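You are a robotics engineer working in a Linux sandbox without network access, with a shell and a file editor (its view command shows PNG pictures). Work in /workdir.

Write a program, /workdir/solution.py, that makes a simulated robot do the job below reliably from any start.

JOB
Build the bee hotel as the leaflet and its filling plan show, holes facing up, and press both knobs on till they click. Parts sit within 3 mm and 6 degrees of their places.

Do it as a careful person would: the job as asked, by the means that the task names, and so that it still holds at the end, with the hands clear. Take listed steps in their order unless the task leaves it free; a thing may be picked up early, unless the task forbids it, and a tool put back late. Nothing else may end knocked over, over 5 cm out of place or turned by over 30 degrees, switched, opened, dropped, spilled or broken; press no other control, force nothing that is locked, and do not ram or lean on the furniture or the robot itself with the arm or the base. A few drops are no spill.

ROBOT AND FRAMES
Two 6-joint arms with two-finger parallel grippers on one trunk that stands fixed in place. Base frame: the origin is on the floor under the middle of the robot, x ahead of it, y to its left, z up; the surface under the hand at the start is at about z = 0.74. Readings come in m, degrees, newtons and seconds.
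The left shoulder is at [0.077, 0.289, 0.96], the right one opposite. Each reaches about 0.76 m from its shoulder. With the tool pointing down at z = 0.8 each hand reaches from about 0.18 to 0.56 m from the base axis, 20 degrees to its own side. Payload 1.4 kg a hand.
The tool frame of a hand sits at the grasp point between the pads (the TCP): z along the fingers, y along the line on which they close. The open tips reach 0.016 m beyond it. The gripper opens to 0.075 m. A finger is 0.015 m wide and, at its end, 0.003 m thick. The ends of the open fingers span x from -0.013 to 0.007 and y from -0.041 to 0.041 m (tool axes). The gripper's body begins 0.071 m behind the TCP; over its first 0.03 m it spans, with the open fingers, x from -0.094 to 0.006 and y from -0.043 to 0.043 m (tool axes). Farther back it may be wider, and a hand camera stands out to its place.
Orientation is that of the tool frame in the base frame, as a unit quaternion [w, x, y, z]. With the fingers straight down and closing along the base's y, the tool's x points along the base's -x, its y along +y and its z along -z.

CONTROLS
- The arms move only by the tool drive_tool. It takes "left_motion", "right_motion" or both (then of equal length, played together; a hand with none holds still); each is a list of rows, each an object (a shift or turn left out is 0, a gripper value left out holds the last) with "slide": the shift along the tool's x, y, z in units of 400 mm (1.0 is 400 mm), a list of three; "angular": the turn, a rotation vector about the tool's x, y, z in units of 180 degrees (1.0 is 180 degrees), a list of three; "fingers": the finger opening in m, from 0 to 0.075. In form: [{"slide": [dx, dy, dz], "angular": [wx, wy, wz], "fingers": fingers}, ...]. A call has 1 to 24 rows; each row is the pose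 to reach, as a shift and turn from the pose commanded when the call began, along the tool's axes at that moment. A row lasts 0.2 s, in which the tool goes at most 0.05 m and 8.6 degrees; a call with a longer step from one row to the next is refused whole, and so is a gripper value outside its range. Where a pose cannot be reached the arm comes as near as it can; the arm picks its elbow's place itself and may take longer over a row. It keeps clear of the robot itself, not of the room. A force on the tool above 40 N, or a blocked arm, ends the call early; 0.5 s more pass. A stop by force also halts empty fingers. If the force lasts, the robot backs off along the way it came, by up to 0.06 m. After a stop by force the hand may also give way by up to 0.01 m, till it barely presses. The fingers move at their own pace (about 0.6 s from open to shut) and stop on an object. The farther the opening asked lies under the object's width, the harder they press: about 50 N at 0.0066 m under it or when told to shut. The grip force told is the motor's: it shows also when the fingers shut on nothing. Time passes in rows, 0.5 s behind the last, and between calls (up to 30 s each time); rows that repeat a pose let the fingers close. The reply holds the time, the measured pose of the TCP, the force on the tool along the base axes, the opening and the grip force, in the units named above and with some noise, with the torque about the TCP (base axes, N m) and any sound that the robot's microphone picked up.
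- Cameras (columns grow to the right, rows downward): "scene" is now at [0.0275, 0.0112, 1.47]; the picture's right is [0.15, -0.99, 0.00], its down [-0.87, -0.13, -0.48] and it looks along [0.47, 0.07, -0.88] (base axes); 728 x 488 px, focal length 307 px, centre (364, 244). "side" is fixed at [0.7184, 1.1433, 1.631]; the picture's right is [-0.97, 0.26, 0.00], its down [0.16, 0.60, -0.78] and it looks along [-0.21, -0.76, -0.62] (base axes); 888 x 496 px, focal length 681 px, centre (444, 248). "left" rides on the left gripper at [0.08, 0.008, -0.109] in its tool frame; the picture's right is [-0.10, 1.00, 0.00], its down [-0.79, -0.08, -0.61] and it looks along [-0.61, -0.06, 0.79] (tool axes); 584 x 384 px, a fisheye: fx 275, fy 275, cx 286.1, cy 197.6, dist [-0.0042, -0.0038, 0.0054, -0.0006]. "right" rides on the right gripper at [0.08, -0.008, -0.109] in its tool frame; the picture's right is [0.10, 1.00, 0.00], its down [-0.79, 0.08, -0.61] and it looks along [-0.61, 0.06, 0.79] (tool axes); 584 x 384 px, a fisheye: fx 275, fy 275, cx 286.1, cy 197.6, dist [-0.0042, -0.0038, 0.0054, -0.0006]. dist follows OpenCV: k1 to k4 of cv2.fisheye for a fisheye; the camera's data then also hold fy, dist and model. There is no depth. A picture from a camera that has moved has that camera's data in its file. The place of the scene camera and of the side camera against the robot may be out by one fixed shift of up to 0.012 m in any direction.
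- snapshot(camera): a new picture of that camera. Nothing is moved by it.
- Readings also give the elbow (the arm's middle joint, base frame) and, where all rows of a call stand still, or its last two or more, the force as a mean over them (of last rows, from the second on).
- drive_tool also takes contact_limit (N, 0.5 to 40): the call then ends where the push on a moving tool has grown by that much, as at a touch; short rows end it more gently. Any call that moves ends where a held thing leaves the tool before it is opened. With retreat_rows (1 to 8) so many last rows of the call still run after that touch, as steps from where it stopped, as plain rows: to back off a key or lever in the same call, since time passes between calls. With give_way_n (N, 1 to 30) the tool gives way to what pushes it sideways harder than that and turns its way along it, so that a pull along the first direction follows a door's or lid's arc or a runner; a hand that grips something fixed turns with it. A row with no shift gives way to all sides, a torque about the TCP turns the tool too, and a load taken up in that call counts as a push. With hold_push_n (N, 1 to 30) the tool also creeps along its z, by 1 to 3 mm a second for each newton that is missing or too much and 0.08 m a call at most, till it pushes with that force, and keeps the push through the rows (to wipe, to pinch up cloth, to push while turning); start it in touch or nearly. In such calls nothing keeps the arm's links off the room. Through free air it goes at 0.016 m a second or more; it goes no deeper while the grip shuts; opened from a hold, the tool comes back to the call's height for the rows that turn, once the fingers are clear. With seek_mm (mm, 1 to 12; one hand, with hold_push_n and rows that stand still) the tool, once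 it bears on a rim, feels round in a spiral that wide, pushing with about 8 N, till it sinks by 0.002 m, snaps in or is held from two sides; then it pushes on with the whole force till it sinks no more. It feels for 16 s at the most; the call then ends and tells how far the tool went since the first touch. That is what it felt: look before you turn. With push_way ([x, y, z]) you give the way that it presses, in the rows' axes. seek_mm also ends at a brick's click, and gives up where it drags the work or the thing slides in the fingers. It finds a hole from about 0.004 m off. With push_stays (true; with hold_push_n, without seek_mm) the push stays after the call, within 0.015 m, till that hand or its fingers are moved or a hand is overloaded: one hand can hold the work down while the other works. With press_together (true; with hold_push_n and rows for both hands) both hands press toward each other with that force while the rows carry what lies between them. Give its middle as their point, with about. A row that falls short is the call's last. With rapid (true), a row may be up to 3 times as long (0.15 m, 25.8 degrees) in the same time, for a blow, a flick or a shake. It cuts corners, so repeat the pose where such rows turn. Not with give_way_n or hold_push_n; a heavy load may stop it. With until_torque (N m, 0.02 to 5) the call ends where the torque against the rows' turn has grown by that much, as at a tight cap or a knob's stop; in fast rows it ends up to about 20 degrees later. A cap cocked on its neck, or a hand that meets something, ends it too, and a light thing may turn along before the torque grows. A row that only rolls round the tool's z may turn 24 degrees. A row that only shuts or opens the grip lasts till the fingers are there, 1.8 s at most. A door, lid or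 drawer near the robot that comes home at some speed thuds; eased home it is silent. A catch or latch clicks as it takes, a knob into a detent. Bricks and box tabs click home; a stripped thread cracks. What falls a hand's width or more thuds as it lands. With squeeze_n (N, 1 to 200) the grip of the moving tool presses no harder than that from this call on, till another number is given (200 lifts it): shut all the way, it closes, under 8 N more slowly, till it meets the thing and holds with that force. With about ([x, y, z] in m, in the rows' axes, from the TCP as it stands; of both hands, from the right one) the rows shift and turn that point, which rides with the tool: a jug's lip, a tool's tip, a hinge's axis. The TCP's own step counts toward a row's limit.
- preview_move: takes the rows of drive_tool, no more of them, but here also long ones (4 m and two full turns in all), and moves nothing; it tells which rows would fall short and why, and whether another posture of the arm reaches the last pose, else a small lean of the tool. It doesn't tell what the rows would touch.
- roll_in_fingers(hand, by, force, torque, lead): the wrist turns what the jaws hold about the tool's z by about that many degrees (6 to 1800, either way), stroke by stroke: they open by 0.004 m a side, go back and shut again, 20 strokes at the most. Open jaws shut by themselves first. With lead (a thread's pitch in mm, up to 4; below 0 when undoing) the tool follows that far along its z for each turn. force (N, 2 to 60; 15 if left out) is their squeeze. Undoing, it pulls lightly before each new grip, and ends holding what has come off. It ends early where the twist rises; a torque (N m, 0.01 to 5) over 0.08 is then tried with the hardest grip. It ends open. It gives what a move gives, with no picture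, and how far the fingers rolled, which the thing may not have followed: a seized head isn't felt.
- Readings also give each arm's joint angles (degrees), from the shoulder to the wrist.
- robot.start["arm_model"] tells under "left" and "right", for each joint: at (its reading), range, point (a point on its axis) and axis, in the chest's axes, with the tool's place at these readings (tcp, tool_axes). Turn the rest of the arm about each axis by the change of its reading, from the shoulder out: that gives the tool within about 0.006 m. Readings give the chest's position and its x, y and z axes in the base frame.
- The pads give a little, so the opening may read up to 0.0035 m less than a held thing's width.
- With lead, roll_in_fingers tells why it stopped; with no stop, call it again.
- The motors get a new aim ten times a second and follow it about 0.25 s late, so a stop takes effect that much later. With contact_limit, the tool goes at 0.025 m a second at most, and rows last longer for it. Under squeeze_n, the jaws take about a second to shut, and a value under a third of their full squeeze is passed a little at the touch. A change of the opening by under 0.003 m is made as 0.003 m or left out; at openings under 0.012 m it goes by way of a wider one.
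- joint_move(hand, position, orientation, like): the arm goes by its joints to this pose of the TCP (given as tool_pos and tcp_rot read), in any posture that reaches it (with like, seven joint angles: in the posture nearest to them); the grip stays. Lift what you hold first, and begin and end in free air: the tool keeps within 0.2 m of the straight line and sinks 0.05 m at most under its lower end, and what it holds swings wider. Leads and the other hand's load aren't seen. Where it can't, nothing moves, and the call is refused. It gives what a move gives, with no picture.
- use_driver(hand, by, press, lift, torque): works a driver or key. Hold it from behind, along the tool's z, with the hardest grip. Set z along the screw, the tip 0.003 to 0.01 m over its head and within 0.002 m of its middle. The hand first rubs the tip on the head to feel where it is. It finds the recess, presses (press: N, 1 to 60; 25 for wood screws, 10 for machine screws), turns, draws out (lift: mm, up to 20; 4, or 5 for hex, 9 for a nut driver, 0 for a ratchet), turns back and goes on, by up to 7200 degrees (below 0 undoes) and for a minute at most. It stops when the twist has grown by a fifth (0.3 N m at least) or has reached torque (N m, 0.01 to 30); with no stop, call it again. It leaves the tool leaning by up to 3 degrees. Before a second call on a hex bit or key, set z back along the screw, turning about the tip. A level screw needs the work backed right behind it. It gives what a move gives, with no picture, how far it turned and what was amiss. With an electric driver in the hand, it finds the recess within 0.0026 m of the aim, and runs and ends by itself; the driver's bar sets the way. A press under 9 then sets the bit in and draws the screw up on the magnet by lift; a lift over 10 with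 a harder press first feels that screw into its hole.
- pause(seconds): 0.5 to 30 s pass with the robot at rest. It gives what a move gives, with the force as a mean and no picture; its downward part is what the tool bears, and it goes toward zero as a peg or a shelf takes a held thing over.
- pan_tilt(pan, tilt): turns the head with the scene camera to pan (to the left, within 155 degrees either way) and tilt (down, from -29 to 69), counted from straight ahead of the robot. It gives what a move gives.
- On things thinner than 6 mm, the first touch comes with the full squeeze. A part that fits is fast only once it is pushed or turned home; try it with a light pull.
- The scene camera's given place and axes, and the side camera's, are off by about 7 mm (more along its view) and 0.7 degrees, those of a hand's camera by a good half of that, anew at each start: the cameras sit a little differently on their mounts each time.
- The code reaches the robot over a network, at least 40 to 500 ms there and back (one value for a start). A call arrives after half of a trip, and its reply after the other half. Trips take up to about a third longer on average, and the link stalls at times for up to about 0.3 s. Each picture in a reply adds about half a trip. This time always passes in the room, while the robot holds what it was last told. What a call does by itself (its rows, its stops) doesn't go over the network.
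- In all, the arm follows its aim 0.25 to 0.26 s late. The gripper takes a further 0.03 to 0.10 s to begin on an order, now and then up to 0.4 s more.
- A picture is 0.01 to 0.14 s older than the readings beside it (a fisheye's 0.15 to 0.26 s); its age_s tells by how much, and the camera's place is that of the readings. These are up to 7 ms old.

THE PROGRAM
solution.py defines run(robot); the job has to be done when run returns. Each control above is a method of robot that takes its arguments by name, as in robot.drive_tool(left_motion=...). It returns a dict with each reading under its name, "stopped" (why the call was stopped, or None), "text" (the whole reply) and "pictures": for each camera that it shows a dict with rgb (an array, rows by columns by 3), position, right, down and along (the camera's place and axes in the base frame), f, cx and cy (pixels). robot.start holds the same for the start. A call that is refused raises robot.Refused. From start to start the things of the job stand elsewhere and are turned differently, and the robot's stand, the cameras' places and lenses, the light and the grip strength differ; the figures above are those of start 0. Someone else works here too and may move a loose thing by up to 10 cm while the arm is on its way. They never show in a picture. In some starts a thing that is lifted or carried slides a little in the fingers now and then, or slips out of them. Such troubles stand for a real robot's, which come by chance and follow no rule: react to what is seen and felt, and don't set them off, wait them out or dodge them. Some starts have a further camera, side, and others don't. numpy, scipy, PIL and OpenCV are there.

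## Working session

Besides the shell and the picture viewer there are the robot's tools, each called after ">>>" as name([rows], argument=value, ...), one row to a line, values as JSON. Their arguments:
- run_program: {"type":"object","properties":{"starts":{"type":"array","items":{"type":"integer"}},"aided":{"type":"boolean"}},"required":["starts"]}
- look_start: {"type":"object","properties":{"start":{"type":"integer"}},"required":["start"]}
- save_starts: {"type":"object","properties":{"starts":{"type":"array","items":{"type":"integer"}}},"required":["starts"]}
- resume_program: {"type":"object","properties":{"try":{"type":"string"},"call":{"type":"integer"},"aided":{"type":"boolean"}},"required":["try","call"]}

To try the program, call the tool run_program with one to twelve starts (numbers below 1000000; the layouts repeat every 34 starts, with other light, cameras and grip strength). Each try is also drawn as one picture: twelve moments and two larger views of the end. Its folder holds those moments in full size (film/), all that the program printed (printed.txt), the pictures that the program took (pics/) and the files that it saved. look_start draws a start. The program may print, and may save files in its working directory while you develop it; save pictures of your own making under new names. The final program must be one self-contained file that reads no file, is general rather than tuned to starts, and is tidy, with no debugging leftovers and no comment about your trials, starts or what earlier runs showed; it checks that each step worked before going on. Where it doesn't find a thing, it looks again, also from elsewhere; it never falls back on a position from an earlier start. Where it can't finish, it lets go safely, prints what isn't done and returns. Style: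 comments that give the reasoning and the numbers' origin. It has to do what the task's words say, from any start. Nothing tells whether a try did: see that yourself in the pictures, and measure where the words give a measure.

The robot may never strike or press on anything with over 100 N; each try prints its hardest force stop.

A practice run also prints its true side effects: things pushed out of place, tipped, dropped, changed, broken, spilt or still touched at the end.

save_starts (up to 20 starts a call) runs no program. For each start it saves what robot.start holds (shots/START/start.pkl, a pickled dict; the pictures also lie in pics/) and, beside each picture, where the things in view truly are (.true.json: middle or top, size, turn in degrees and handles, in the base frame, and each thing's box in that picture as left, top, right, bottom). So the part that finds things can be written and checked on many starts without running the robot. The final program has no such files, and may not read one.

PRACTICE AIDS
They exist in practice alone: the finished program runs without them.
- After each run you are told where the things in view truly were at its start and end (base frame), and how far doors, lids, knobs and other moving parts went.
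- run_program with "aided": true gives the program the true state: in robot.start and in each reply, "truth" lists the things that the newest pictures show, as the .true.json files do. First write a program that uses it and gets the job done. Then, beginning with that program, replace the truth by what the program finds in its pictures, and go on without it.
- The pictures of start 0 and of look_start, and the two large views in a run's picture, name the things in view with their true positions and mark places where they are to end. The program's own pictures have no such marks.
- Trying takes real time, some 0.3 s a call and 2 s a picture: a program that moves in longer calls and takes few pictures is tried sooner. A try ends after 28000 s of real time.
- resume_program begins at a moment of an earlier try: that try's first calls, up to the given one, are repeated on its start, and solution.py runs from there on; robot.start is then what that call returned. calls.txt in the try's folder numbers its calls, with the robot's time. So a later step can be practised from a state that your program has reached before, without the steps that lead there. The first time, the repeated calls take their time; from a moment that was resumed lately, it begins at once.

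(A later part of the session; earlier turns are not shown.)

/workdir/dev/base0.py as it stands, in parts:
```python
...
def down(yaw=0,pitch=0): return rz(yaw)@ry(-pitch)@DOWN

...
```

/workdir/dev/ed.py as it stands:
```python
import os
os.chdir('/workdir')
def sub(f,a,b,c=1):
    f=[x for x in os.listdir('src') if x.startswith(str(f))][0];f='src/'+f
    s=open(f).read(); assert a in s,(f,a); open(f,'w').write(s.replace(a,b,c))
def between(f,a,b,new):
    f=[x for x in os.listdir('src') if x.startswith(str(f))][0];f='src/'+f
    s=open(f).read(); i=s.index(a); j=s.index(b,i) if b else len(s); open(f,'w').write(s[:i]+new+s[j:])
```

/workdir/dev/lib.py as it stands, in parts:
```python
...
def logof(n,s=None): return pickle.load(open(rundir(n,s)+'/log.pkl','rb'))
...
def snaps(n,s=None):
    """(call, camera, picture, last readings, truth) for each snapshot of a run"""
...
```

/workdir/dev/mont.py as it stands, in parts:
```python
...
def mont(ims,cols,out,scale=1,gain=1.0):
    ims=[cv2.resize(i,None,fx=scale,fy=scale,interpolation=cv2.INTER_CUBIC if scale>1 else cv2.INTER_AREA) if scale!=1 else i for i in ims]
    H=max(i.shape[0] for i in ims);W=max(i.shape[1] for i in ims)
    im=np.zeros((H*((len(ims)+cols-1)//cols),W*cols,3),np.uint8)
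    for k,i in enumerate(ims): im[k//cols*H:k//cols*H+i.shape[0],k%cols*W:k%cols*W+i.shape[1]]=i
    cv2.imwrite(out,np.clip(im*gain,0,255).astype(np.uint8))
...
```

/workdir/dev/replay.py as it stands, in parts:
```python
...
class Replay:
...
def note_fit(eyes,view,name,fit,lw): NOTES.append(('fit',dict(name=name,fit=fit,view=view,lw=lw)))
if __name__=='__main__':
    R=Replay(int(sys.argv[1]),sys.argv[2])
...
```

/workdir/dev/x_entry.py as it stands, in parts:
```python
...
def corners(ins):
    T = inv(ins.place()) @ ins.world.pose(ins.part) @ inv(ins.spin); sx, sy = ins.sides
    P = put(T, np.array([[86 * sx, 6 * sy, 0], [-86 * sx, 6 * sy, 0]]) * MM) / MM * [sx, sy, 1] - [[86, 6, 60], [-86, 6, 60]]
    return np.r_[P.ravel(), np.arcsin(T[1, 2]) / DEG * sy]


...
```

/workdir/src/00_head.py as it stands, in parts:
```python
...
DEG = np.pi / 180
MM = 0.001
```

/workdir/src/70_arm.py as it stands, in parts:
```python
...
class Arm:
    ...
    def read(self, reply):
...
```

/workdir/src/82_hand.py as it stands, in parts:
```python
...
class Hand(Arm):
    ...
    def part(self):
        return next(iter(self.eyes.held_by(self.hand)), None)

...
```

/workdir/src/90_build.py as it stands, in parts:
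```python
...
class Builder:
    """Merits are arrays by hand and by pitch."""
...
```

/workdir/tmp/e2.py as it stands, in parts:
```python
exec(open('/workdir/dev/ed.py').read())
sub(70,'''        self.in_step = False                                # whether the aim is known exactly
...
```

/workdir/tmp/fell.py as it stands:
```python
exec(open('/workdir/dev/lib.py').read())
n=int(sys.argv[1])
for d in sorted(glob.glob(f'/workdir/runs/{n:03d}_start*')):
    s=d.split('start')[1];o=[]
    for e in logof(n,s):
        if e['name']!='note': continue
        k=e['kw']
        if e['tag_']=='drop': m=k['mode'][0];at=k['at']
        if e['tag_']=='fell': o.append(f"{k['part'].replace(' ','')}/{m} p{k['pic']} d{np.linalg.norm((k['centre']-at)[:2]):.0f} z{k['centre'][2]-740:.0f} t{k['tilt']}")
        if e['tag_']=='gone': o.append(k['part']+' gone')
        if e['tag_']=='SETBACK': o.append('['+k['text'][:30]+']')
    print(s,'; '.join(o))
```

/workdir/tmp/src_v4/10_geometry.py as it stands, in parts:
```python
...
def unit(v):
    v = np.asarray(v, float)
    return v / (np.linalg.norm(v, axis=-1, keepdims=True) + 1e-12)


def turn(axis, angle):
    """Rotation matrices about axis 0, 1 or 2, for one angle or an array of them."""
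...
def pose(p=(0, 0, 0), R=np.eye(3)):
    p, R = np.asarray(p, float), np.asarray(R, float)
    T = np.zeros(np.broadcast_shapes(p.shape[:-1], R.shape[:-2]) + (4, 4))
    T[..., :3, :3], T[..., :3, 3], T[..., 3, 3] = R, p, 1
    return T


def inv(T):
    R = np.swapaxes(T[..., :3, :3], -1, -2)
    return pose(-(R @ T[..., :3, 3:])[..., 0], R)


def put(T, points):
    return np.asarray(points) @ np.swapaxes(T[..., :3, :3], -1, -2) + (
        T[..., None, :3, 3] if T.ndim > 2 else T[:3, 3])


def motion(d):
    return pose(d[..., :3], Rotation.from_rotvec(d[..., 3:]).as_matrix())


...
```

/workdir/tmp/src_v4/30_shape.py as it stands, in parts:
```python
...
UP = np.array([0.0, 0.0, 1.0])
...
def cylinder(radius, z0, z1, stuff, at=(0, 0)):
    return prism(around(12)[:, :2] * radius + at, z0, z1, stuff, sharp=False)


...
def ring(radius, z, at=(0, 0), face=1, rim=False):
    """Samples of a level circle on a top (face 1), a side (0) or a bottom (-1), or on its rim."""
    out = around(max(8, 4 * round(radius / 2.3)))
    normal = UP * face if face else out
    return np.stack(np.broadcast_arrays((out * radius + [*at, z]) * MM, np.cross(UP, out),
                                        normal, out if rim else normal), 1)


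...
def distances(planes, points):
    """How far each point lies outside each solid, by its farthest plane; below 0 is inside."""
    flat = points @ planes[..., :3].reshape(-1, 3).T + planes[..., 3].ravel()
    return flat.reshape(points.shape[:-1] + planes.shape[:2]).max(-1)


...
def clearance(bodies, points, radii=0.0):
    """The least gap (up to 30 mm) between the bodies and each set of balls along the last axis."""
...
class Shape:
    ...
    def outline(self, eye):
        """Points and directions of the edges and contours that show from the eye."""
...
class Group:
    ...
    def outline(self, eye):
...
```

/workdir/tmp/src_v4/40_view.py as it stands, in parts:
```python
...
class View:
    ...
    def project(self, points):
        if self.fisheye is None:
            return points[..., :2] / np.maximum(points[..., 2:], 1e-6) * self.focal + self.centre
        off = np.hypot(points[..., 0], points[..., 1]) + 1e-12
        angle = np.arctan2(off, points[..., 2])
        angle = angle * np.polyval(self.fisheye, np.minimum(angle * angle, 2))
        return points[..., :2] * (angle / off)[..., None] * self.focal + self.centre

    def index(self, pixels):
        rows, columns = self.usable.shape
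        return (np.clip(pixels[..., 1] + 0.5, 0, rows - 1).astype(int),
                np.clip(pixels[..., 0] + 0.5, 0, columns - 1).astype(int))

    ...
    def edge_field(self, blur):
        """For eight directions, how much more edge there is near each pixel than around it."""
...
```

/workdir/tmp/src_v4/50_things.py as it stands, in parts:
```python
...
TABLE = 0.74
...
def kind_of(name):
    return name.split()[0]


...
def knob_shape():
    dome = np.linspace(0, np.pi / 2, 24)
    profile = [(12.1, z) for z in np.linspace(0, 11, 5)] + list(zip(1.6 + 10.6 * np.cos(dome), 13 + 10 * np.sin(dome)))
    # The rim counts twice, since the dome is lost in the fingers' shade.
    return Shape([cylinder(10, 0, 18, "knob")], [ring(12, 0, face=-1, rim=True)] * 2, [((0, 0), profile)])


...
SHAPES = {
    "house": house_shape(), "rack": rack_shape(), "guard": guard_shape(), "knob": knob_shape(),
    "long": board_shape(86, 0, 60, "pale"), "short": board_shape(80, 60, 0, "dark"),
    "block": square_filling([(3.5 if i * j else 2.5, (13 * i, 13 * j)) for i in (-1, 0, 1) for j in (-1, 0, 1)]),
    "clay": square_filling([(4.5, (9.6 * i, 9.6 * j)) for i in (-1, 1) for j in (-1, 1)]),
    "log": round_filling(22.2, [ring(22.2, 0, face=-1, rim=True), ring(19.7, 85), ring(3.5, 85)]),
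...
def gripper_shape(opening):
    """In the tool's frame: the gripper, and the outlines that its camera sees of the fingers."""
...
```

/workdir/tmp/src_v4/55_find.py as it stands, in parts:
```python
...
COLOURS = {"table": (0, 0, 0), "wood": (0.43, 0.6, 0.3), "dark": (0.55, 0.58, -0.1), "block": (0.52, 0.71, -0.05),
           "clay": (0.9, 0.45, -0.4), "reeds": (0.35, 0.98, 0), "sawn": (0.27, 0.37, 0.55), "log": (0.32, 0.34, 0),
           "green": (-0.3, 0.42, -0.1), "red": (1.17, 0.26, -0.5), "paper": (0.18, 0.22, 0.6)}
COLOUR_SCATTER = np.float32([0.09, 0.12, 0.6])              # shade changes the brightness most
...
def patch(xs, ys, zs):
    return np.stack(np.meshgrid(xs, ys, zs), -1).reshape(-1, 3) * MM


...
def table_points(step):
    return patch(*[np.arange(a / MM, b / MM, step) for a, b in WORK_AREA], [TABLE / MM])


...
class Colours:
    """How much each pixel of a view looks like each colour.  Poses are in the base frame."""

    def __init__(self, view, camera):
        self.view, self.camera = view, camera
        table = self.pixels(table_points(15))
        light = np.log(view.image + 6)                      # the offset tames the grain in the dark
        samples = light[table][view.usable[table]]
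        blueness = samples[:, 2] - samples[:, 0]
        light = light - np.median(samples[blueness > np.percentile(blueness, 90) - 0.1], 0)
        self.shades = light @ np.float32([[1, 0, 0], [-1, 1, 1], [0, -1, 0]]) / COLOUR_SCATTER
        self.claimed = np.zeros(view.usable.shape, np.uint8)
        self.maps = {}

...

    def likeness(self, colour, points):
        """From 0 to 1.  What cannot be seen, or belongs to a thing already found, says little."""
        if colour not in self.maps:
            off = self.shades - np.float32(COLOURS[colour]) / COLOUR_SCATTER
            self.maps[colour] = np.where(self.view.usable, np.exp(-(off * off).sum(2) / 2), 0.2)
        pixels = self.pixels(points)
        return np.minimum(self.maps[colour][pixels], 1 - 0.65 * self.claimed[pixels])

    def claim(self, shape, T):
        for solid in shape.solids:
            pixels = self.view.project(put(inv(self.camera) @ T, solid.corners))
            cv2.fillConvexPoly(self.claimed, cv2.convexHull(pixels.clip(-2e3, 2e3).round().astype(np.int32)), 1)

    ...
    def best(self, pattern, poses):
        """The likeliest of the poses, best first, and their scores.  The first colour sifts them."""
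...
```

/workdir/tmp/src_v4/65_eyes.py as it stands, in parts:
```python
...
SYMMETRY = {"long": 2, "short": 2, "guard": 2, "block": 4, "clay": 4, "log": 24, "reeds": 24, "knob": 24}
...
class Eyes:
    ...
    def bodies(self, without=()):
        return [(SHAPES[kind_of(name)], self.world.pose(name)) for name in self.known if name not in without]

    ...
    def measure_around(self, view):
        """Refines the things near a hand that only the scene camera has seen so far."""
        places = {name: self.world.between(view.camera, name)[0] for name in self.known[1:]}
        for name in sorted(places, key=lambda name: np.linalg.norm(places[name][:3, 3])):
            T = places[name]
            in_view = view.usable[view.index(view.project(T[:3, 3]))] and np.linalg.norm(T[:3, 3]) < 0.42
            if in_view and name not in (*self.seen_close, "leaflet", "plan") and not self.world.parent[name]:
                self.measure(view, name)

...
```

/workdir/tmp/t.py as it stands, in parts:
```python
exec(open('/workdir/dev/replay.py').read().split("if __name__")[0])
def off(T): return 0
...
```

View /workdir/tmp/a.png

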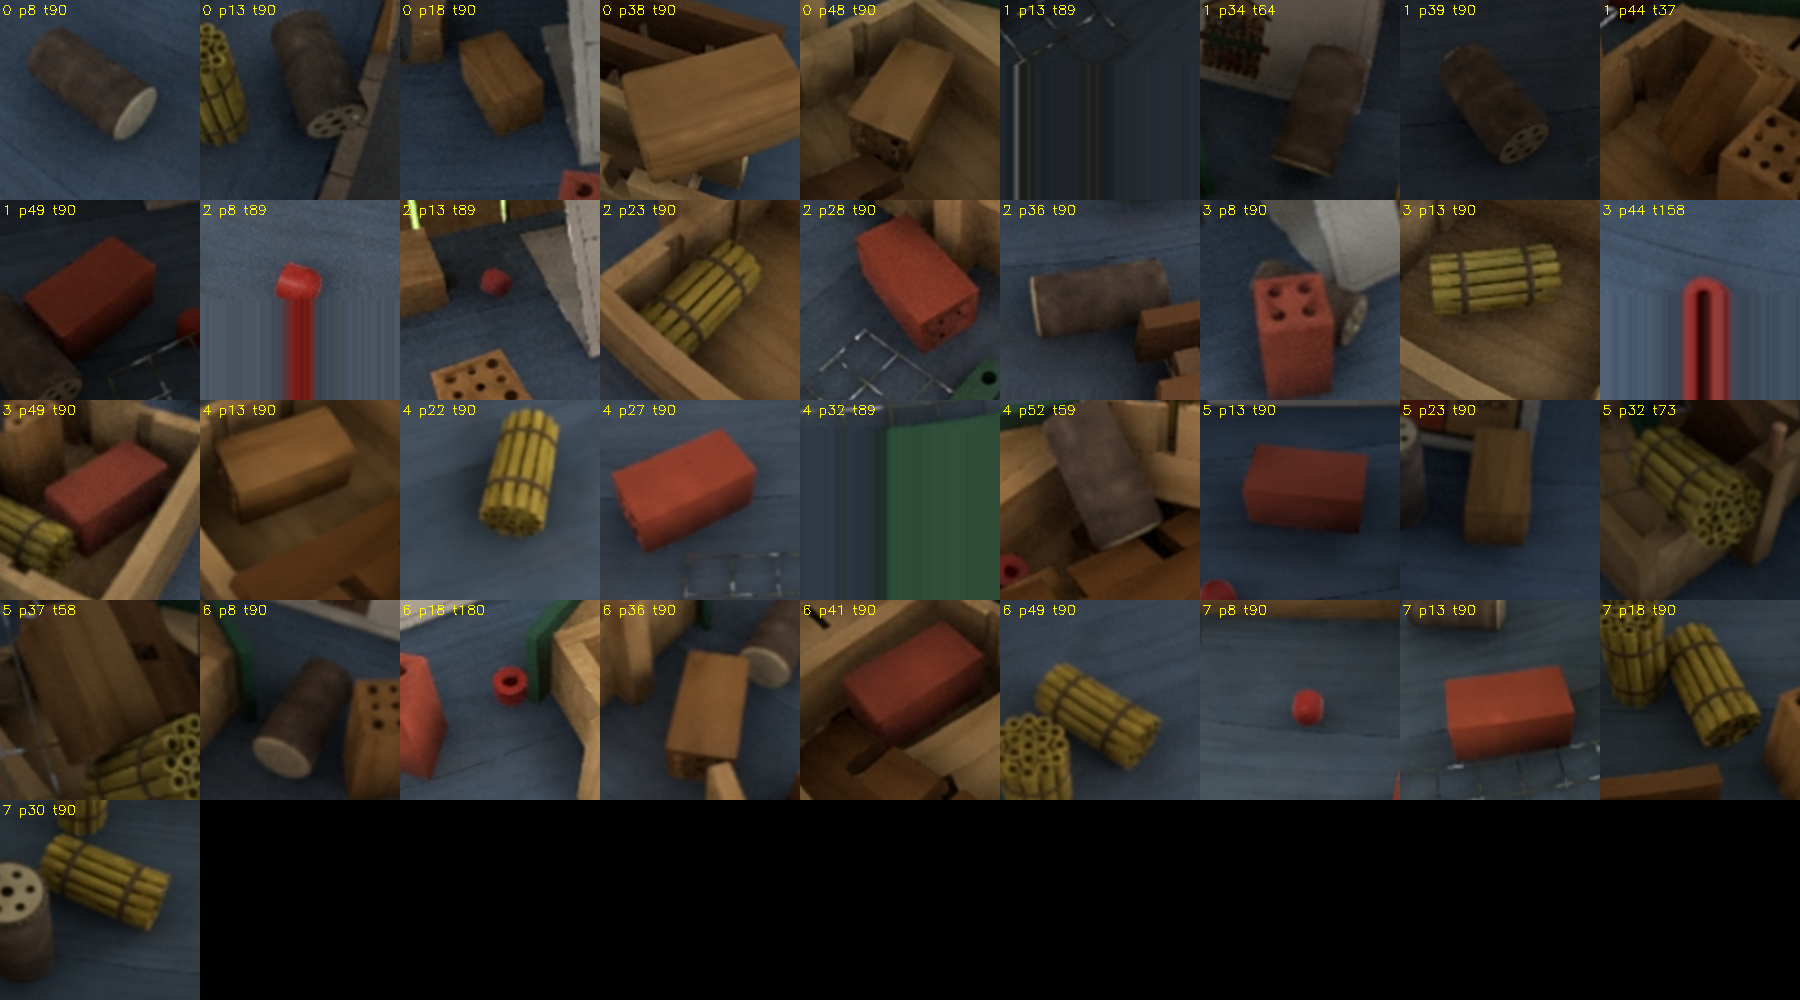

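```bash
cd /workdir
cat > src/57_fallen.py <<'E'
# ---------------------------------------------------------------------------------------------
# Finding a part that has fallen.  It may lie any way up and on anything, so poses are drawn at
# random and bettered, by how well they cover the part's colour and lie on edges in several views.
# ---------------------------------------------------------------------------------------------

PART_COLOURS = {"long": ["wood"], "short": ["dark"], "log": ["log", "sawn"], "guard": ["green"], "knob": ["red"]}


def middle_of(name):
    return UP * SHAPES[kind_of(name)].corners[:, 2].max() / 2


def lowest(name, T):
    return put(T, SHAPES[kind_of(name)].corners)[..., 2].min(-1)


def lies_of(name):
    """A part's poses on a level top: upright, on its side, and upside down."""
    T = pose(R=turn(0, np.array([0, 90, 180]) * DEG)) @ pose(-middle_of(name))
    return pose(-lowest(name, T)[:, None] * UP) @ T


@functools.lru_cache(None)
def skin_of(kind):
    """Points spread evenly over a shape's surface, and its normals there."""
    shape, random = SHAPES[kind], np.random.default_rng(0)
    hulls = [ConvexHull(solid.corners) for solid in shape.solids]
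    triangles = np.vstack([hull.points[hull.simplices] for hull in hulls])
    areas = np.linalg.norm(np.cross(*np.swapaxes(np.diff(triangles, axis=1), 0, 1)), axis=1)
    chosen = np.searchsorted(np.cumsum(areas), (np.arange(160) + 0.5) / 160 * areas.sum())
    points = (random.dirichlet((1, 1, 1), 160)[:, None] @ triangles[chosen])[:, 0]
    normals = np.vstack([hull.equations[:, :3] for hull in hulls])[chosen]
    bare = distances(shape.planes, points + MM * normals).min(1) > 0
    return points[bare], normals[bare]


class Clues:
    """What one view tells of a fallen part.  Each pixel speaks for it (1) or against it (-1); one
    of a known thing says little, since that thing may hide the part or share its colour."""

    def __init__(self, colours, name):
        self.view, self.back, self.kind = colours.view, inv(colours.camera), kind_of(name)
        likeness = np.max([colours.map(colour) for colour in PART_COLOURS.get(self.kind, [self.kind])], 0)
        votes = np.clip(4 * likeness - 1, -1, 1)
        unsure = np.clip(votes, -0.25, 0.1) if colours.changed is None else np.where(colours.changed, votes, -0.25)
        self.votes = cv2.GaussianBlur(np.where(colours.claimed, unsure, votes).astype(np.float32), (0, 0), 1)

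    def score(self, poses, blur):
        view, T = self.view, (self.back @ poses).astype(np.float32)
        eye = inv(T)[:, None, :3, 3]
        points, normals = skin_of(self.kind)
        shown = 4 * np.maximum((unit(eye - points) * normals).sum(-1), 0)      # a body shows a quarter of its skin
        cover = (shown * self.votes[view.index(view.project(put(T, points)))]).mean(-1)
        edges = SHAPES[self.kind].edges
        points, along, a, b = np.swapaxes(edges[::1 + len(edges) // 100], 0, 1)
        shown = np.maximum(((eye - points) * a).sum(-1), ((eye - points) * b).sum(-1)) > 0
        pixels = view.project(put(T, points))
        du, dv = np.moveaxis(view.project(put(T, points + MM * along)) - pixels, -1, 0)
        way = np.round(np.arctan2(du, -dv) / (np.pi / 8)).astype(int) % 8
        return cover + 3 * (shown * view.edge_field(blur)[(way, *view.index(pixels))]).mean(-1)

    def middles(self, heights, random):
        """Places at these heights, drawn the more often the more the view speaks for them."""
        places = np.repeat(table_points(4), 3, 0)
        places[:, 2] = random.choice(heights, len(places))
        votes = self.votes[self.view.index(self.view.project(put(self.back, places)))]
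        return places, np.maximum(votes, 0) ** 2 + 1e-9


def unlike(name, poses, scores, count):
    """The best few of the poses, leaving out those that are much like a better one."""
    long_way = poses[:, :3, :1] * poses[:, None, :3, 0] * (SYMMETRY[kind_of(name)] == 2)
    marks = np.c_[put(poses, middle_of(name)[None])[:, 0] / (20 * MM), poses[:, :3, 2] / 0.4, long_way.reshape(-1, 9) / 0.4]
    chosen, left = [], np.argsort(-scores)
    while len(left) and len(chosen) < count:
        chosen.append(left[0])
        left = left[np.linalg.norm(marks[left] - marks[left[0]], axis=1) > 1]
    return poses[chosen], scores[chosen]


def fallen_poses(name, clues, bodies, flat):
    """The likeliest poses, best first: flat on the table, or else anyhow and anywhere above it."""
    random, count, middle = np.random.default_rng(0), 20000, middle_of(name)
    starts = pose(R=turn(2, random.uniform(0, 2 * np.pi, count))) @ random.choice(lies_of(name), count, p=(0.1, 0.8, 0.1))
    heights = TABLE + put(starts, middle[None])[:, 0, 2]
    if not flat:
        tilts = random.normal(size=(2, count)) * [[60 * DEG], [20 * DEG]]
        starts, heights = starts @ pose(R=turn(0, tilts[0]) @ turn(1, tilts[1])), TABLE + random.uniform(0.01, 0.14, count)
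    places, chances = clues[0].middles(heights, random)
    middles = random.choice(places, count, p=chances / chances.sum())
    poses = pose(np.c_[middles[:, :2], heights if flat else middles[:, 2]], starts[:, :3, :3]) @ pose(-middle)
    skin = skin_of(kind_of(name))[0][::6]

    def rated(poses, blur):
        sunk = np.maximum(-clearance(bodies, put(poses, skin)) / MM - 2, 0)
        return np.mean([clue.score(poses, blur) for clue in clues], 0) - 0.04 * sunk

    poses, _ = unlike(name, poses, np.concatenate([rated(some, 3) for some in np.split(poses, 10)]), 40)
    freedom = np.array([MM, MM, MM, DEG, DEG, DEG]) * (1 - flat * np.array([0, 0, 1, 1, 1, 0]))
    for size in (10, 8, 6, 5, 4, 3, 2, 1.5):
        steps = motion(random.normal(size=(60, 6)) * freedom * size * np.linspace(0, 1, 60)[:, None] ** 0.5)
        about = pose(put(poses, middle[None]))
        tries = about @ steps @ inv(about) @ poses[:, None]
        scores = rated(tries.reshape(-1, 4, 4), 3 if size > 5 else 2 if size > 2 else 1).reshape(len(poses), -1)
        poses, scores = tries[np.arange(len(poses)), scores.argmax(1)], scores.max(1)
    return unlike(name, poses, scores, 8)


E
cat > tmp/e3.py <<'E'
exec(open('/workdir/dev/ed.py').read())
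sub(55,'''    def __init__(self, view, camera):
        self.view, self.camera = view, camera
''','''    def __init__(self, view, camera, before=None):
        self.view, self.camera = view, camera
        # Against an earlier picture from the same place; the grain is worth about 3 levels.
        self.changed = None if before is None else np.linalg.norm(view.image - before.image, axis=2) > 14
''')
between(55,'    def likeness(self','    def claim(','''    def map(self, colour):
        if colour not in self.maps:
            off = self.shades - np.float32(COLOURS[colour]) / COLOUR_SCATTER
            self.maps[colour] = np.where(self.view.usable, np.exp(-(off * off).sum(2) / 2), 0.2)
        return self.maps[colour]

    def likeness(self, colour, points):
        """From 0 to 1.  What cannot be seen, or belongs to a thing already found, says little."""
        pixels = self.pixels(points)
        return np.minimum(self.map(colour)[pixels], 1 - 0.65 * self.claimed[pixels])

''')
sub(50,'''[ring(12, 0, face=-1, rim=True)] * 2, [((0, 0), profile)])''','''[ring(12, 0, face=-1, rim=True)] * 2, [((0, 0), profile)],
                 sheer=[cylinder(12, 0, 22.5, "knob")])''')
E
python3 tmp/e3.py; tail -c 200 src/55_find.py | cat -A | tail -3
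cat > tmp/fall.py <<'E'
exec(open('/workdir/dev/replay.py').read().split("if __name__")[0])
def off(T): return 0
def cases(n,s):
    L=logof(n,s);S=snaps(n,s);st={e['kw']['_pic']:e['kw'] for e in L if e['name']=='note' and e['tag_']=='state'}
    for e in L:
        if e['name']=='note' and e['tag_']=='fell':
            k=e['kw'];p=k['pic']
            if p>=len(S) or S[p][1]=='scene' or k['centre'][2]<700: continue
            ref=max(i for i in range(1,p) if S[i-1][1]=='scene')
            yield k,st[p+1],S[ref-1][2],S[p-1][2],S[p][2],S[p][1]
def setup(n,s,st,ref,sc,hp,hand):
    b=Builder(Replay(n,s));b.world.__dict__.update({k:(dict(v) if isinstance(v,dict) else v) for k,v in st['_w'].items()});b.world.cov=b.world.cov.astype(float);b.eyes.known=list(st['_known'])
    for h in b.hands: h.width=st['_width'][h.hand]
    return b,View(ref,'scene camera'),View(sc,'scene camera'),View(hp,hand+' camera')
if __name__=='__main__':
  ims=[]
  for s in eval(sys.argv[1]):
    for k,st,ref,sc,hp,hand in cases(20,s):
        name=k['part'];b,v0,v1,v2=setup(20,s,st,ref,sc,hp,hand);t=time.time()
        cs=[Colours(v1,b.world.pose(v1.camera),v0),Colours(v2,b.world.pose(v2.camera))]
        for c in cs:
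            for sh,T in b.eyes.bodies(['robot']): c.claim(sh,T)
        cs[1].claim(gripper_shape(0.075)[0],b.world.pose(hand))
        cl=[Clues(c,name) for c in cs];o=''
        for flat in (1,0):
            P,sc_=fallen_poses(name,cl,b.eyes.bodies(),flat);T=P[0]
            o+=f" | {sc_[0]:.2f} e{np.linalg.norm(put(T,middle_of(name))/MM-k['centre']):.0f} t{np.arccos(np.clip(T[2,2],-1,1))/DEG:.0f}"
        print(s,k['pic'],name,f"z{k['centre'][2]-740:.0f} t{k['tilt']}",o,f'{time.time()-t:.1f}s',flush=True)
        for c in cl:
            x,y=c.view.project(put(c.back,k['centre']*MM));r=50 if c is cl[0] else 100
            im=cv2.getRectSubPix(np.float32(c.votes*127+128).clip(0,255).astype(np.uint8),(2*r,2*r),(float(x),float(y)));im=cv2.cvtColor(cv2.resize(im,(120,120)),cv2.COLOR_GRAY2BGR)
            cv2.putText(im,f"{s}/{k['pic']} {name[:3]}",(2,12),0,.4,(0,255,255),1);ims.append(im)
  mont(ims,14,'/workdir/tmp/a.png')
E
nproc; python3 tmp/fall.py "range(4)"
```

```text
        scores = self.scores(pattern, poses)$
        order = np.argsort(-scores)[:1500]$
        return poses[order], scores[order]$
2
0 7 log 1 z22 t90  | 1.60 e18 t90 | 1.74 e17 t84 6.8s
0 12 log 2 z22 t90  | 1.30 e6 t90 | 1.32 e7 t88 6.6s
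0 17 block 2 z22 t90  | 1.19 e240 t90 | 1.41 e384 t90 6.6s
0 37 block 1 z88 t90  | 1.30 e606 t90 | 1.50 e570 t134 7.1s
0 42 short 1 z85 t45  | 1.33 e634 t0 | 1.65 e535 t33 6.2s
0 47 block 3 z30 t90  | 1.01 e509 t90 | 1.34 e484 t100 6.8s
1 7 long 1 z24 t91  | 0.88 e23 t90 | 1.09 e785 t142 6.5s
1 12 knob 1 z12 t89  | 0.77 e2 t180 | 0.85 e11 t160 4.7s
1 33 log 2 z37 t64  | 0.71 e21 t90 | 1.18 e6 t118 6.9s
1 38 log 1 z22 t90  | 1.36 e4 t90 | 1.44 e5 t87 6.0s
1 43 block 2 z54 t37  | 1.03 e588 t90 | 1.28 e529 t91 6.7s
1 48 clay z22 t90  | 1.26 e7 t90 | 1.24 e7 t89 5.5s
2 7 knob 1 z12 t89  | 0.83 e16 t180 | 0.92 e14 t166 4.6s
2 12 knob 2 z12 t89  | 0.53 e20 t180 | 1.04 e14 t128 5.2s
2 17 long 2 z40 t48  | 0.68 e916 t90 | 0.91 e856 t139 6.2s
2 22 reeds 3 z30 t90  | 0.23 e18 t180 | 0.26 e4 t90 9.1s
2 27 clay z22 t90  | 1.28 e7 t90 | 1.27 e6 t89 8.1s
2 35 log 2 z21 t90  | 1.29 e7 t90 | 1.40 e5 t87 7.1s
3 7 log 1 z21 t90  | 0.67 e675 t90 | 0.78 e661 t134 6.9s
3 12 reeds 2 z30 t90  | 0.63 e9 t90 | 0.73 e7 t90 9.6s
3 17 long 2 z40 t48  | 0.87 e42 t90 | 1.03 e21 t61 7.1s
3 38 long 1 z35 t75  | 0.96 e39 t90 | 1.12 e12 t72 6.9s
3 43 knob 1 z12 t158  | 0.76 e170 t0 | 1.12 e170 t143 5.3s
3 48 clay z30 t90  | 0.80 e12 t90 | 0.92 e8 t90 8.9s
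```

View /workdir/tmp/a.png

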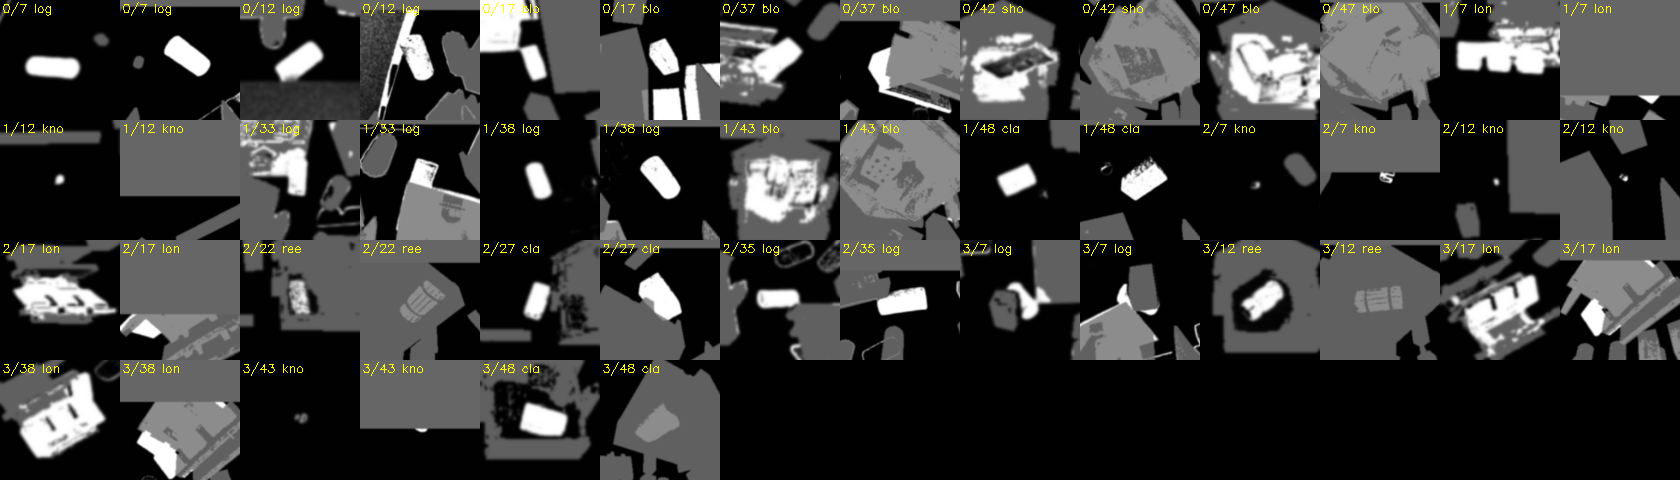

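```bash
cd /workdir && cat > tmp/e4.py <<'E'
exec(open('/workdir/dev/ed.py').read())
s=open('src/55_find.py').read().rstrip('\n')+'\n\n\n';open('src/55_find.py','w').write(s)
between(57,'        unsure = np.clip','\n    def score','''        if colours.changed is None:
            votes = np.where(colours.claimed, np.clip(votes, -0.25, 0.1), votes)
        else:
            votes = np.where(colours.changed, votes, np.where(colours.claimed, -0.25, np.minimum(votes, -0.25)))
        self.votes = cv2.GaussianBlur(votes.astype(np.float32), (0, 0), 1)
''')
E
python3 tmp/e4.py; cat > tmp/fall2.py <<'E'
exec(open('/workdir/tmp/fall.py').read().split("if __name__=='__main__':\n  ims")[0])
ims=[]
for s in eval(sys.argv[1]):
    for k,st,ref,sc,hp,hand in cases(20,s):
        name=k['part']
        if kind_of(name) not in sys.argv[2]: continue
        b,v0,v1,v2=setup(20,s,st,ref,sc,hp,hand);t=time.time()
        cs=[Colours(v1,b.world.pose(v1.camera),v0),Colours(v2,b.world.pose(v2.camera))]
        for c in cs:
            for sh,T in b.eyes.bodies(['robot']): c.claim(sh,T)
        cs[1].claim(gripper_shape(0.075)[0],b.world.pose(hand))
        cl=[Clues(c,name) for c in cs];o='';best=[]
        for flat in (1,0):
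            P,sc_=fallen_poses(name,cl,b.eyes.bodies(),flat);T=P[0];best.append(T)
            o+=f" | {sc_[0]:.2f} e{np.linalg.norm(put(T,middle_of(name))/MM-k['centre']):.0f} t{np.arccos(np.clip(T[2,2],-1,1))/DEG:.0f}"
        print(s,k['pic'],name,f"z{k['centre'][2]-740:.0f} t{k['tilt']}",o,flush=True)
        for c in cl:
            x,y=c.view.project(put(c.back,k['centre']*MM));r=50 if c is cl[0] else 100;z=90/r
            im=cv2.getRectSubPix((255*(c.view.image/255)**.75).clip(0,255).astype(np.uint8)[...,::-1].copy(),(2*r,2*r),(float(x),float(y)));im=cv2.resize(im,(180,180),interpolation=cv2.INTER_CUBIC)
            T=c.back@best[1];pts=SHAPES[kind_of(name)].outline(inv(T)[:3,3])[0]
            for u,v in (c.view.project(put(T,pts[::2]))-[x,y]+r)*z: cv2.circle(im,(int(u),int(v)),0,(0,255,0),-1)
            cv2.putText(im,f"{s}/{k['pic']} {name[:3]}",(2,12),0,.4,(0,255,255),1);ims.append(im)
mont(ims,10,'/workdir/tmp/a.png')
E
python3 tmp/fall2.py "range(8)" long,short,guard,block
```

```text
0 17 block 2 z22 t90  | 1.11 e15 t90 | 1.19 e30 t37
0 37 block 1 z88 t90  | 0.74 e75 t90 | 1.19 e5 t92
0 42 short 1 z85 t45  | 0.49 e91 t90 | 0.78 e69 t80
0 47 block 3 z30 t90  | 0.69 e16 t90 | 0.90 e46 t80
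1 7 long 1 z24 t91  | 0.88 e22 t90 | 0.95 e8 t104
1 43 block 2 z54 t37  | 0.59 e60 t90 | 0.85 e80 t101
2 17 long 2 z40 t48  | 0.58 e45 t90 | 0.63 e17 t46
3 17 long 2 z40 t48  | 0.86 e42 t90 | 1.15 e12 t48
3 38 long 1 z35 t75  | 0.90 e37 t90 | 1.09 e12 t71
4 7 short 2 z103 t17  | 0.11 e135 t0 | 0.27 e42 t136
4 12 block 3 z30 t90  | 0.70 e11 t90 | 0.85 e60 t48
4 36 short 1 z45 t90  | 0.25 e58 t0 | 0.34 e121 t28
4 46 long 1 z92 t37  | 0.65 e102 t90 | 0.92 e21 t141
5 7 guard z98 t39  | 0.26 e10 t90 | 0.63 e2 t43
5 17 short 2 z126 t29  | 0.22 e125 t180 | 0.51 e31 t148
5 22 block 3 z22 t90  | 0.94 e7 t90 | 0.97 e7 t89
5 36 block 2 z110 t58  | 0.60 e97 t90 | 1.10 e3 t65
5 45 long 2 z6 t90  | 1.81 e4 t90 | 1.81 e5 t84
5 50 short 1 z13 t76  | 0.94 e7 t90 | 1.02 e10 t67
6 12 long 1 z53 t74  | 0.65 e54 t90 | 0.80 e7 t90
6 26 short 2 z54 t98  | 0.28 e40 t0 | 0.41 e70 t57
6 35 block 2 z22 t90  | 1.13 e9 t90 | 1.15 e8 t88
7 34 long 1 z20 t121  | 0.77 e15 t90 | 0.79 e6 t122
7 39 long 2 z52 t0  | 0.49 e24 t0 | 0.50 e16 t1
```

View /workdir/tmp/a.png

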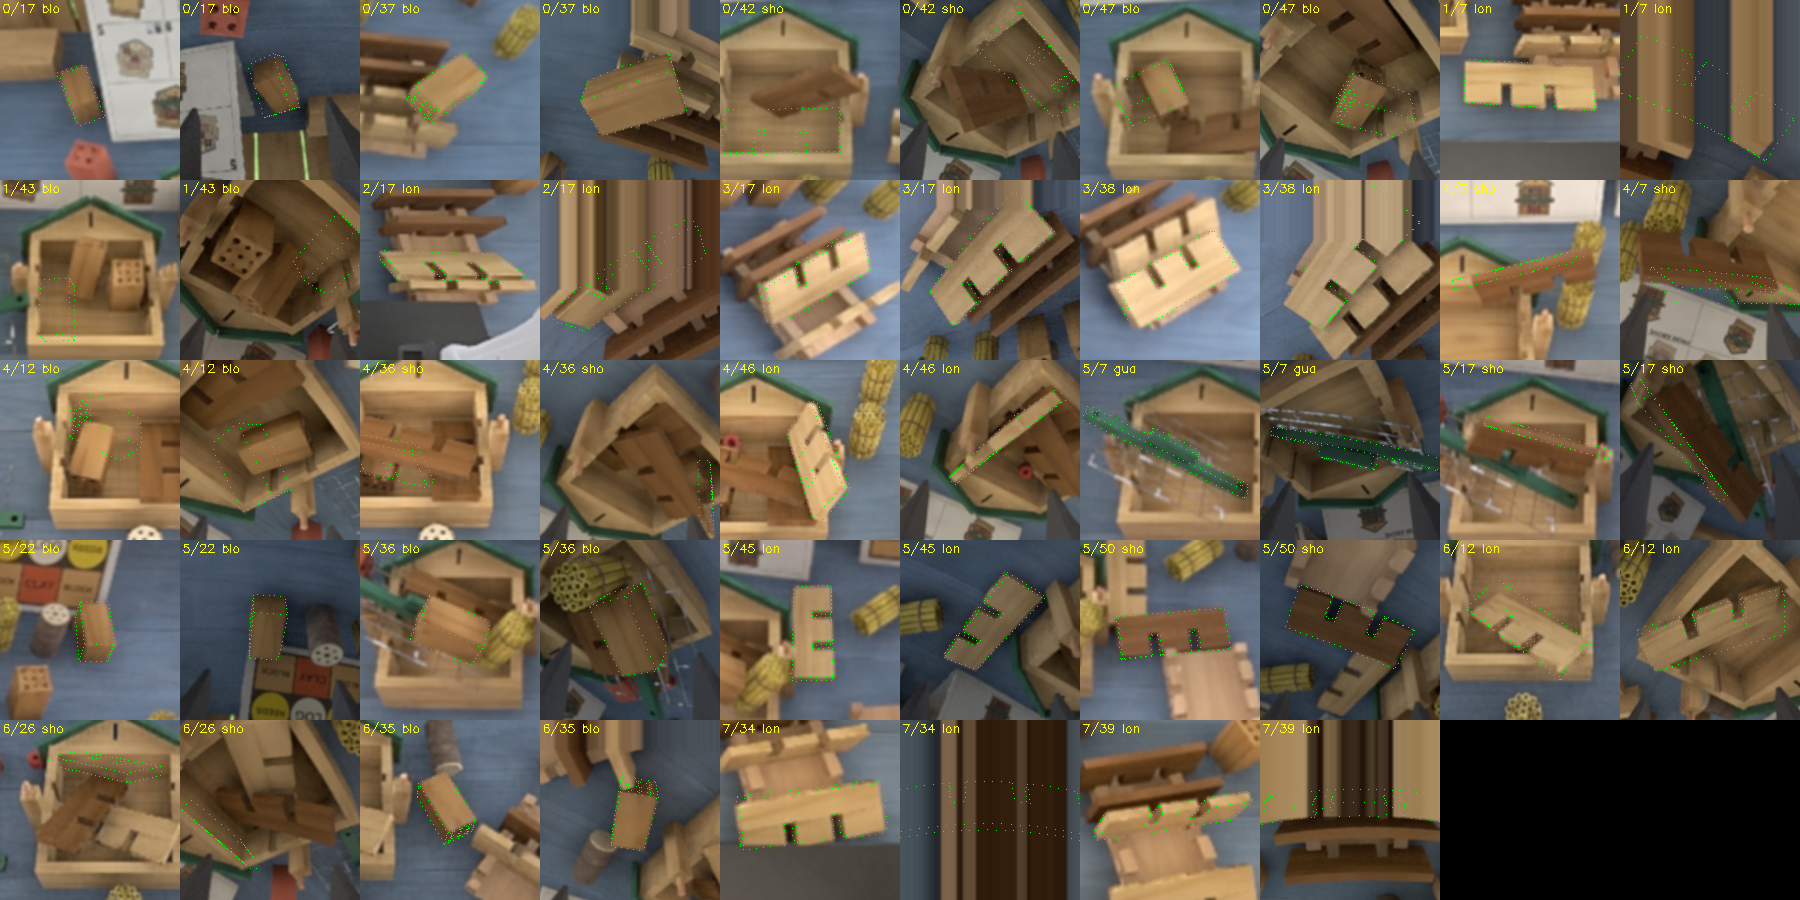

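```bash
cd /workdir && cat > tmp/cols.py <<'E'
exec(open('/workdir/tmp/fall.py').read().split("if __name__=='__main__':\n  ims")[0])
np.set_printoptions(precision=2)
acc=collections.defaultdict(list)
for s in range(8):
    for k,st,ref,sc,hp,hand in cases(20,s):
        name=k['part'];b,v0,v1,v2=setup(20,s,st,ref,sc,hp,hand)
        for tag,v in (('s',v1),('h',v2)):
            c=Colours(v,b.world.pose(v.camera));px=c.pixels(k['centre']*MM+patch([-6,0,6],[-6,0,6],[0])*(kind_of(name)!='knob'))
            if v.usable[px].all(): acc[kind_of(name),tag].append(np.median(c.shades[px],0)*COLOUR_SCATTER)
            px=c.pixels(put(b.world.pose('house'),patch([-50,0,50],[-50,0,50],[8])))
            if tag=='s' and len(acc['floor',tag])<s+1: acc['floor',tag].append(np.median(c.shades[px],0)*COLOUR_SCATTER)
for key in sorted(acc): print(key,' '.join('(%.2f %.2f %.1f)'%tuple(x) for x in acc[key]))
E
python3 tmp/cols.py
```

```text
('block', 'h') (0.57 0.78 0.1) (0.51 0.71 0.3) (0.50 0.71 0.2) (0.60 0.87 -0.5) (0.52 0.73 0.3) (0.55 0.77 0.1) (0.53 0.75 0.2) (0.49 0.70 0.2)
('block', 's') (0.55 0.74 -0.1) (0.50 0.72 0.2) (0.50 0.75 0.2) (0.56 0.79 -0.1) (0.52 0.75 0.2) (0.54 0.76 -0.1) (0.54 0.74 0.1) (0.50 0.73 0.2)
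('clay', 'h') (0.96 0.50 -0.1) (0.96 0.48 -0.1) (0.91 0.46 -0.2) (0.94 0.47 -0.1) (0.96 0.48 -0.2) (0.94 0.49 -0.2) (0.92 0.48 -0.1)
('clay', 's') (0.93 0.47 -0.3) (0.93 0.49 -0.2) (0.92 0.49 -0.2) (0.90 0.47 -0.2) (0.92 0.46 -0.3) (0.93 0.47 -0.2) (0.91 0.49 -0.2)
('floor', 's') (0.48 0.68 0.1) (0.48 0.71 0.1) (0.47 0.68 0.1) (0.48 0.66 0.1) (0.48 0.69 0.0) (0.40 0.57 -0.0) (0.47 0.67 0.1) (0.47 0.71 0.1)
('guard', 'h') (-0.34 0.47 -0.5)
('guard', 's') (-0.34 0.47 -0.4)
('knob', 'h') (0.80 0.10 -0.3) (0.65 0.20 -0.6) (0.98 0.31 -0.3) (1.25 0.34 -0.7) (1.27 0.27 -0.8)
('knob', 's') (1.19 0.36 -0.2) (0.39 0.06 -0.1) (0.29 0.11 -0.6) (0.97 0.20 -0.2) (0.94 0.21 -0.3) (0.90 0.50 -0.3) (0.59 0.66 -1.2) (1.19 0.27 -0.7)
('log', 'h') (0.36 0.31 -0.2) (0.37 0.34 -0.4) (0.37 0.34 -0.3) (0.39 0.37 -0.1) (0.37 0.33 -0.2) (0.88 0.42 -0.0) (0.34 0.32 -0.3) (0.39 0.34 -0.5)
('log', 's') (0.32 0.29 -0.3) (0.36 0.35 -0.3) (0.37 0.38 -0.4) (0.35 0.33 -0.3) (0.37 0.32 -0.4) (0.49 0.34 -0.6) (0.37 0.34 -0.2) (0.36 0.34 -0.3)
('long', 'h') (0.40 0.60 0.7) (0.39 0.55 0.8) (0.43 0.59 0.2) (0.44 0.62 0.3) (0.40 0.61 0.4)
('long', 's') (0.40 0.62 0.6) (0.37 0.58 0.6) (0.41 0.59 0.6) (0.40 0.57 0.7) (0.40 0.58 0.4) (0.42 0.63 0.3) (0.40 0.62 0.4) (0.40 0.60 0.4) (0.39 0.55 0.4)
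('reeds', 'h') (0.36 1.15 0.2) (0.36 0.97 0.3) (0.35 1.03 0.3) (0.38 0.92 0.3) (0.39 0.84 -0.0) (0.37 1.17 0.2) (0.35 1.11 0.2)
('reeds', 's') (0.35 0.89 0.1) (0.34 0.94 0.4) (0.32 0.96 0.2) (0.34 0.95 0.4) (0.37 0.88 0.0) (0.37 1.09 -0.2) (0.33 0.90 0.3)
('short', 'h') (0.62 0.73 -0.5) (0.64 0.79 -0.5) (0.62 0.79 -0.2) (0.67 0.82 -0.8) (0.62 0.78 -0.5) (0.59 0.81 -0.3)
('short', 's') (0.66 0.76 -0.5) (0.62 0.75 -0.4) (0.62 0.79 -0.3) (0.67 0.84 -0.7) (0.60 0.70 -0.3) (0.62 0.81 -0.4)
```

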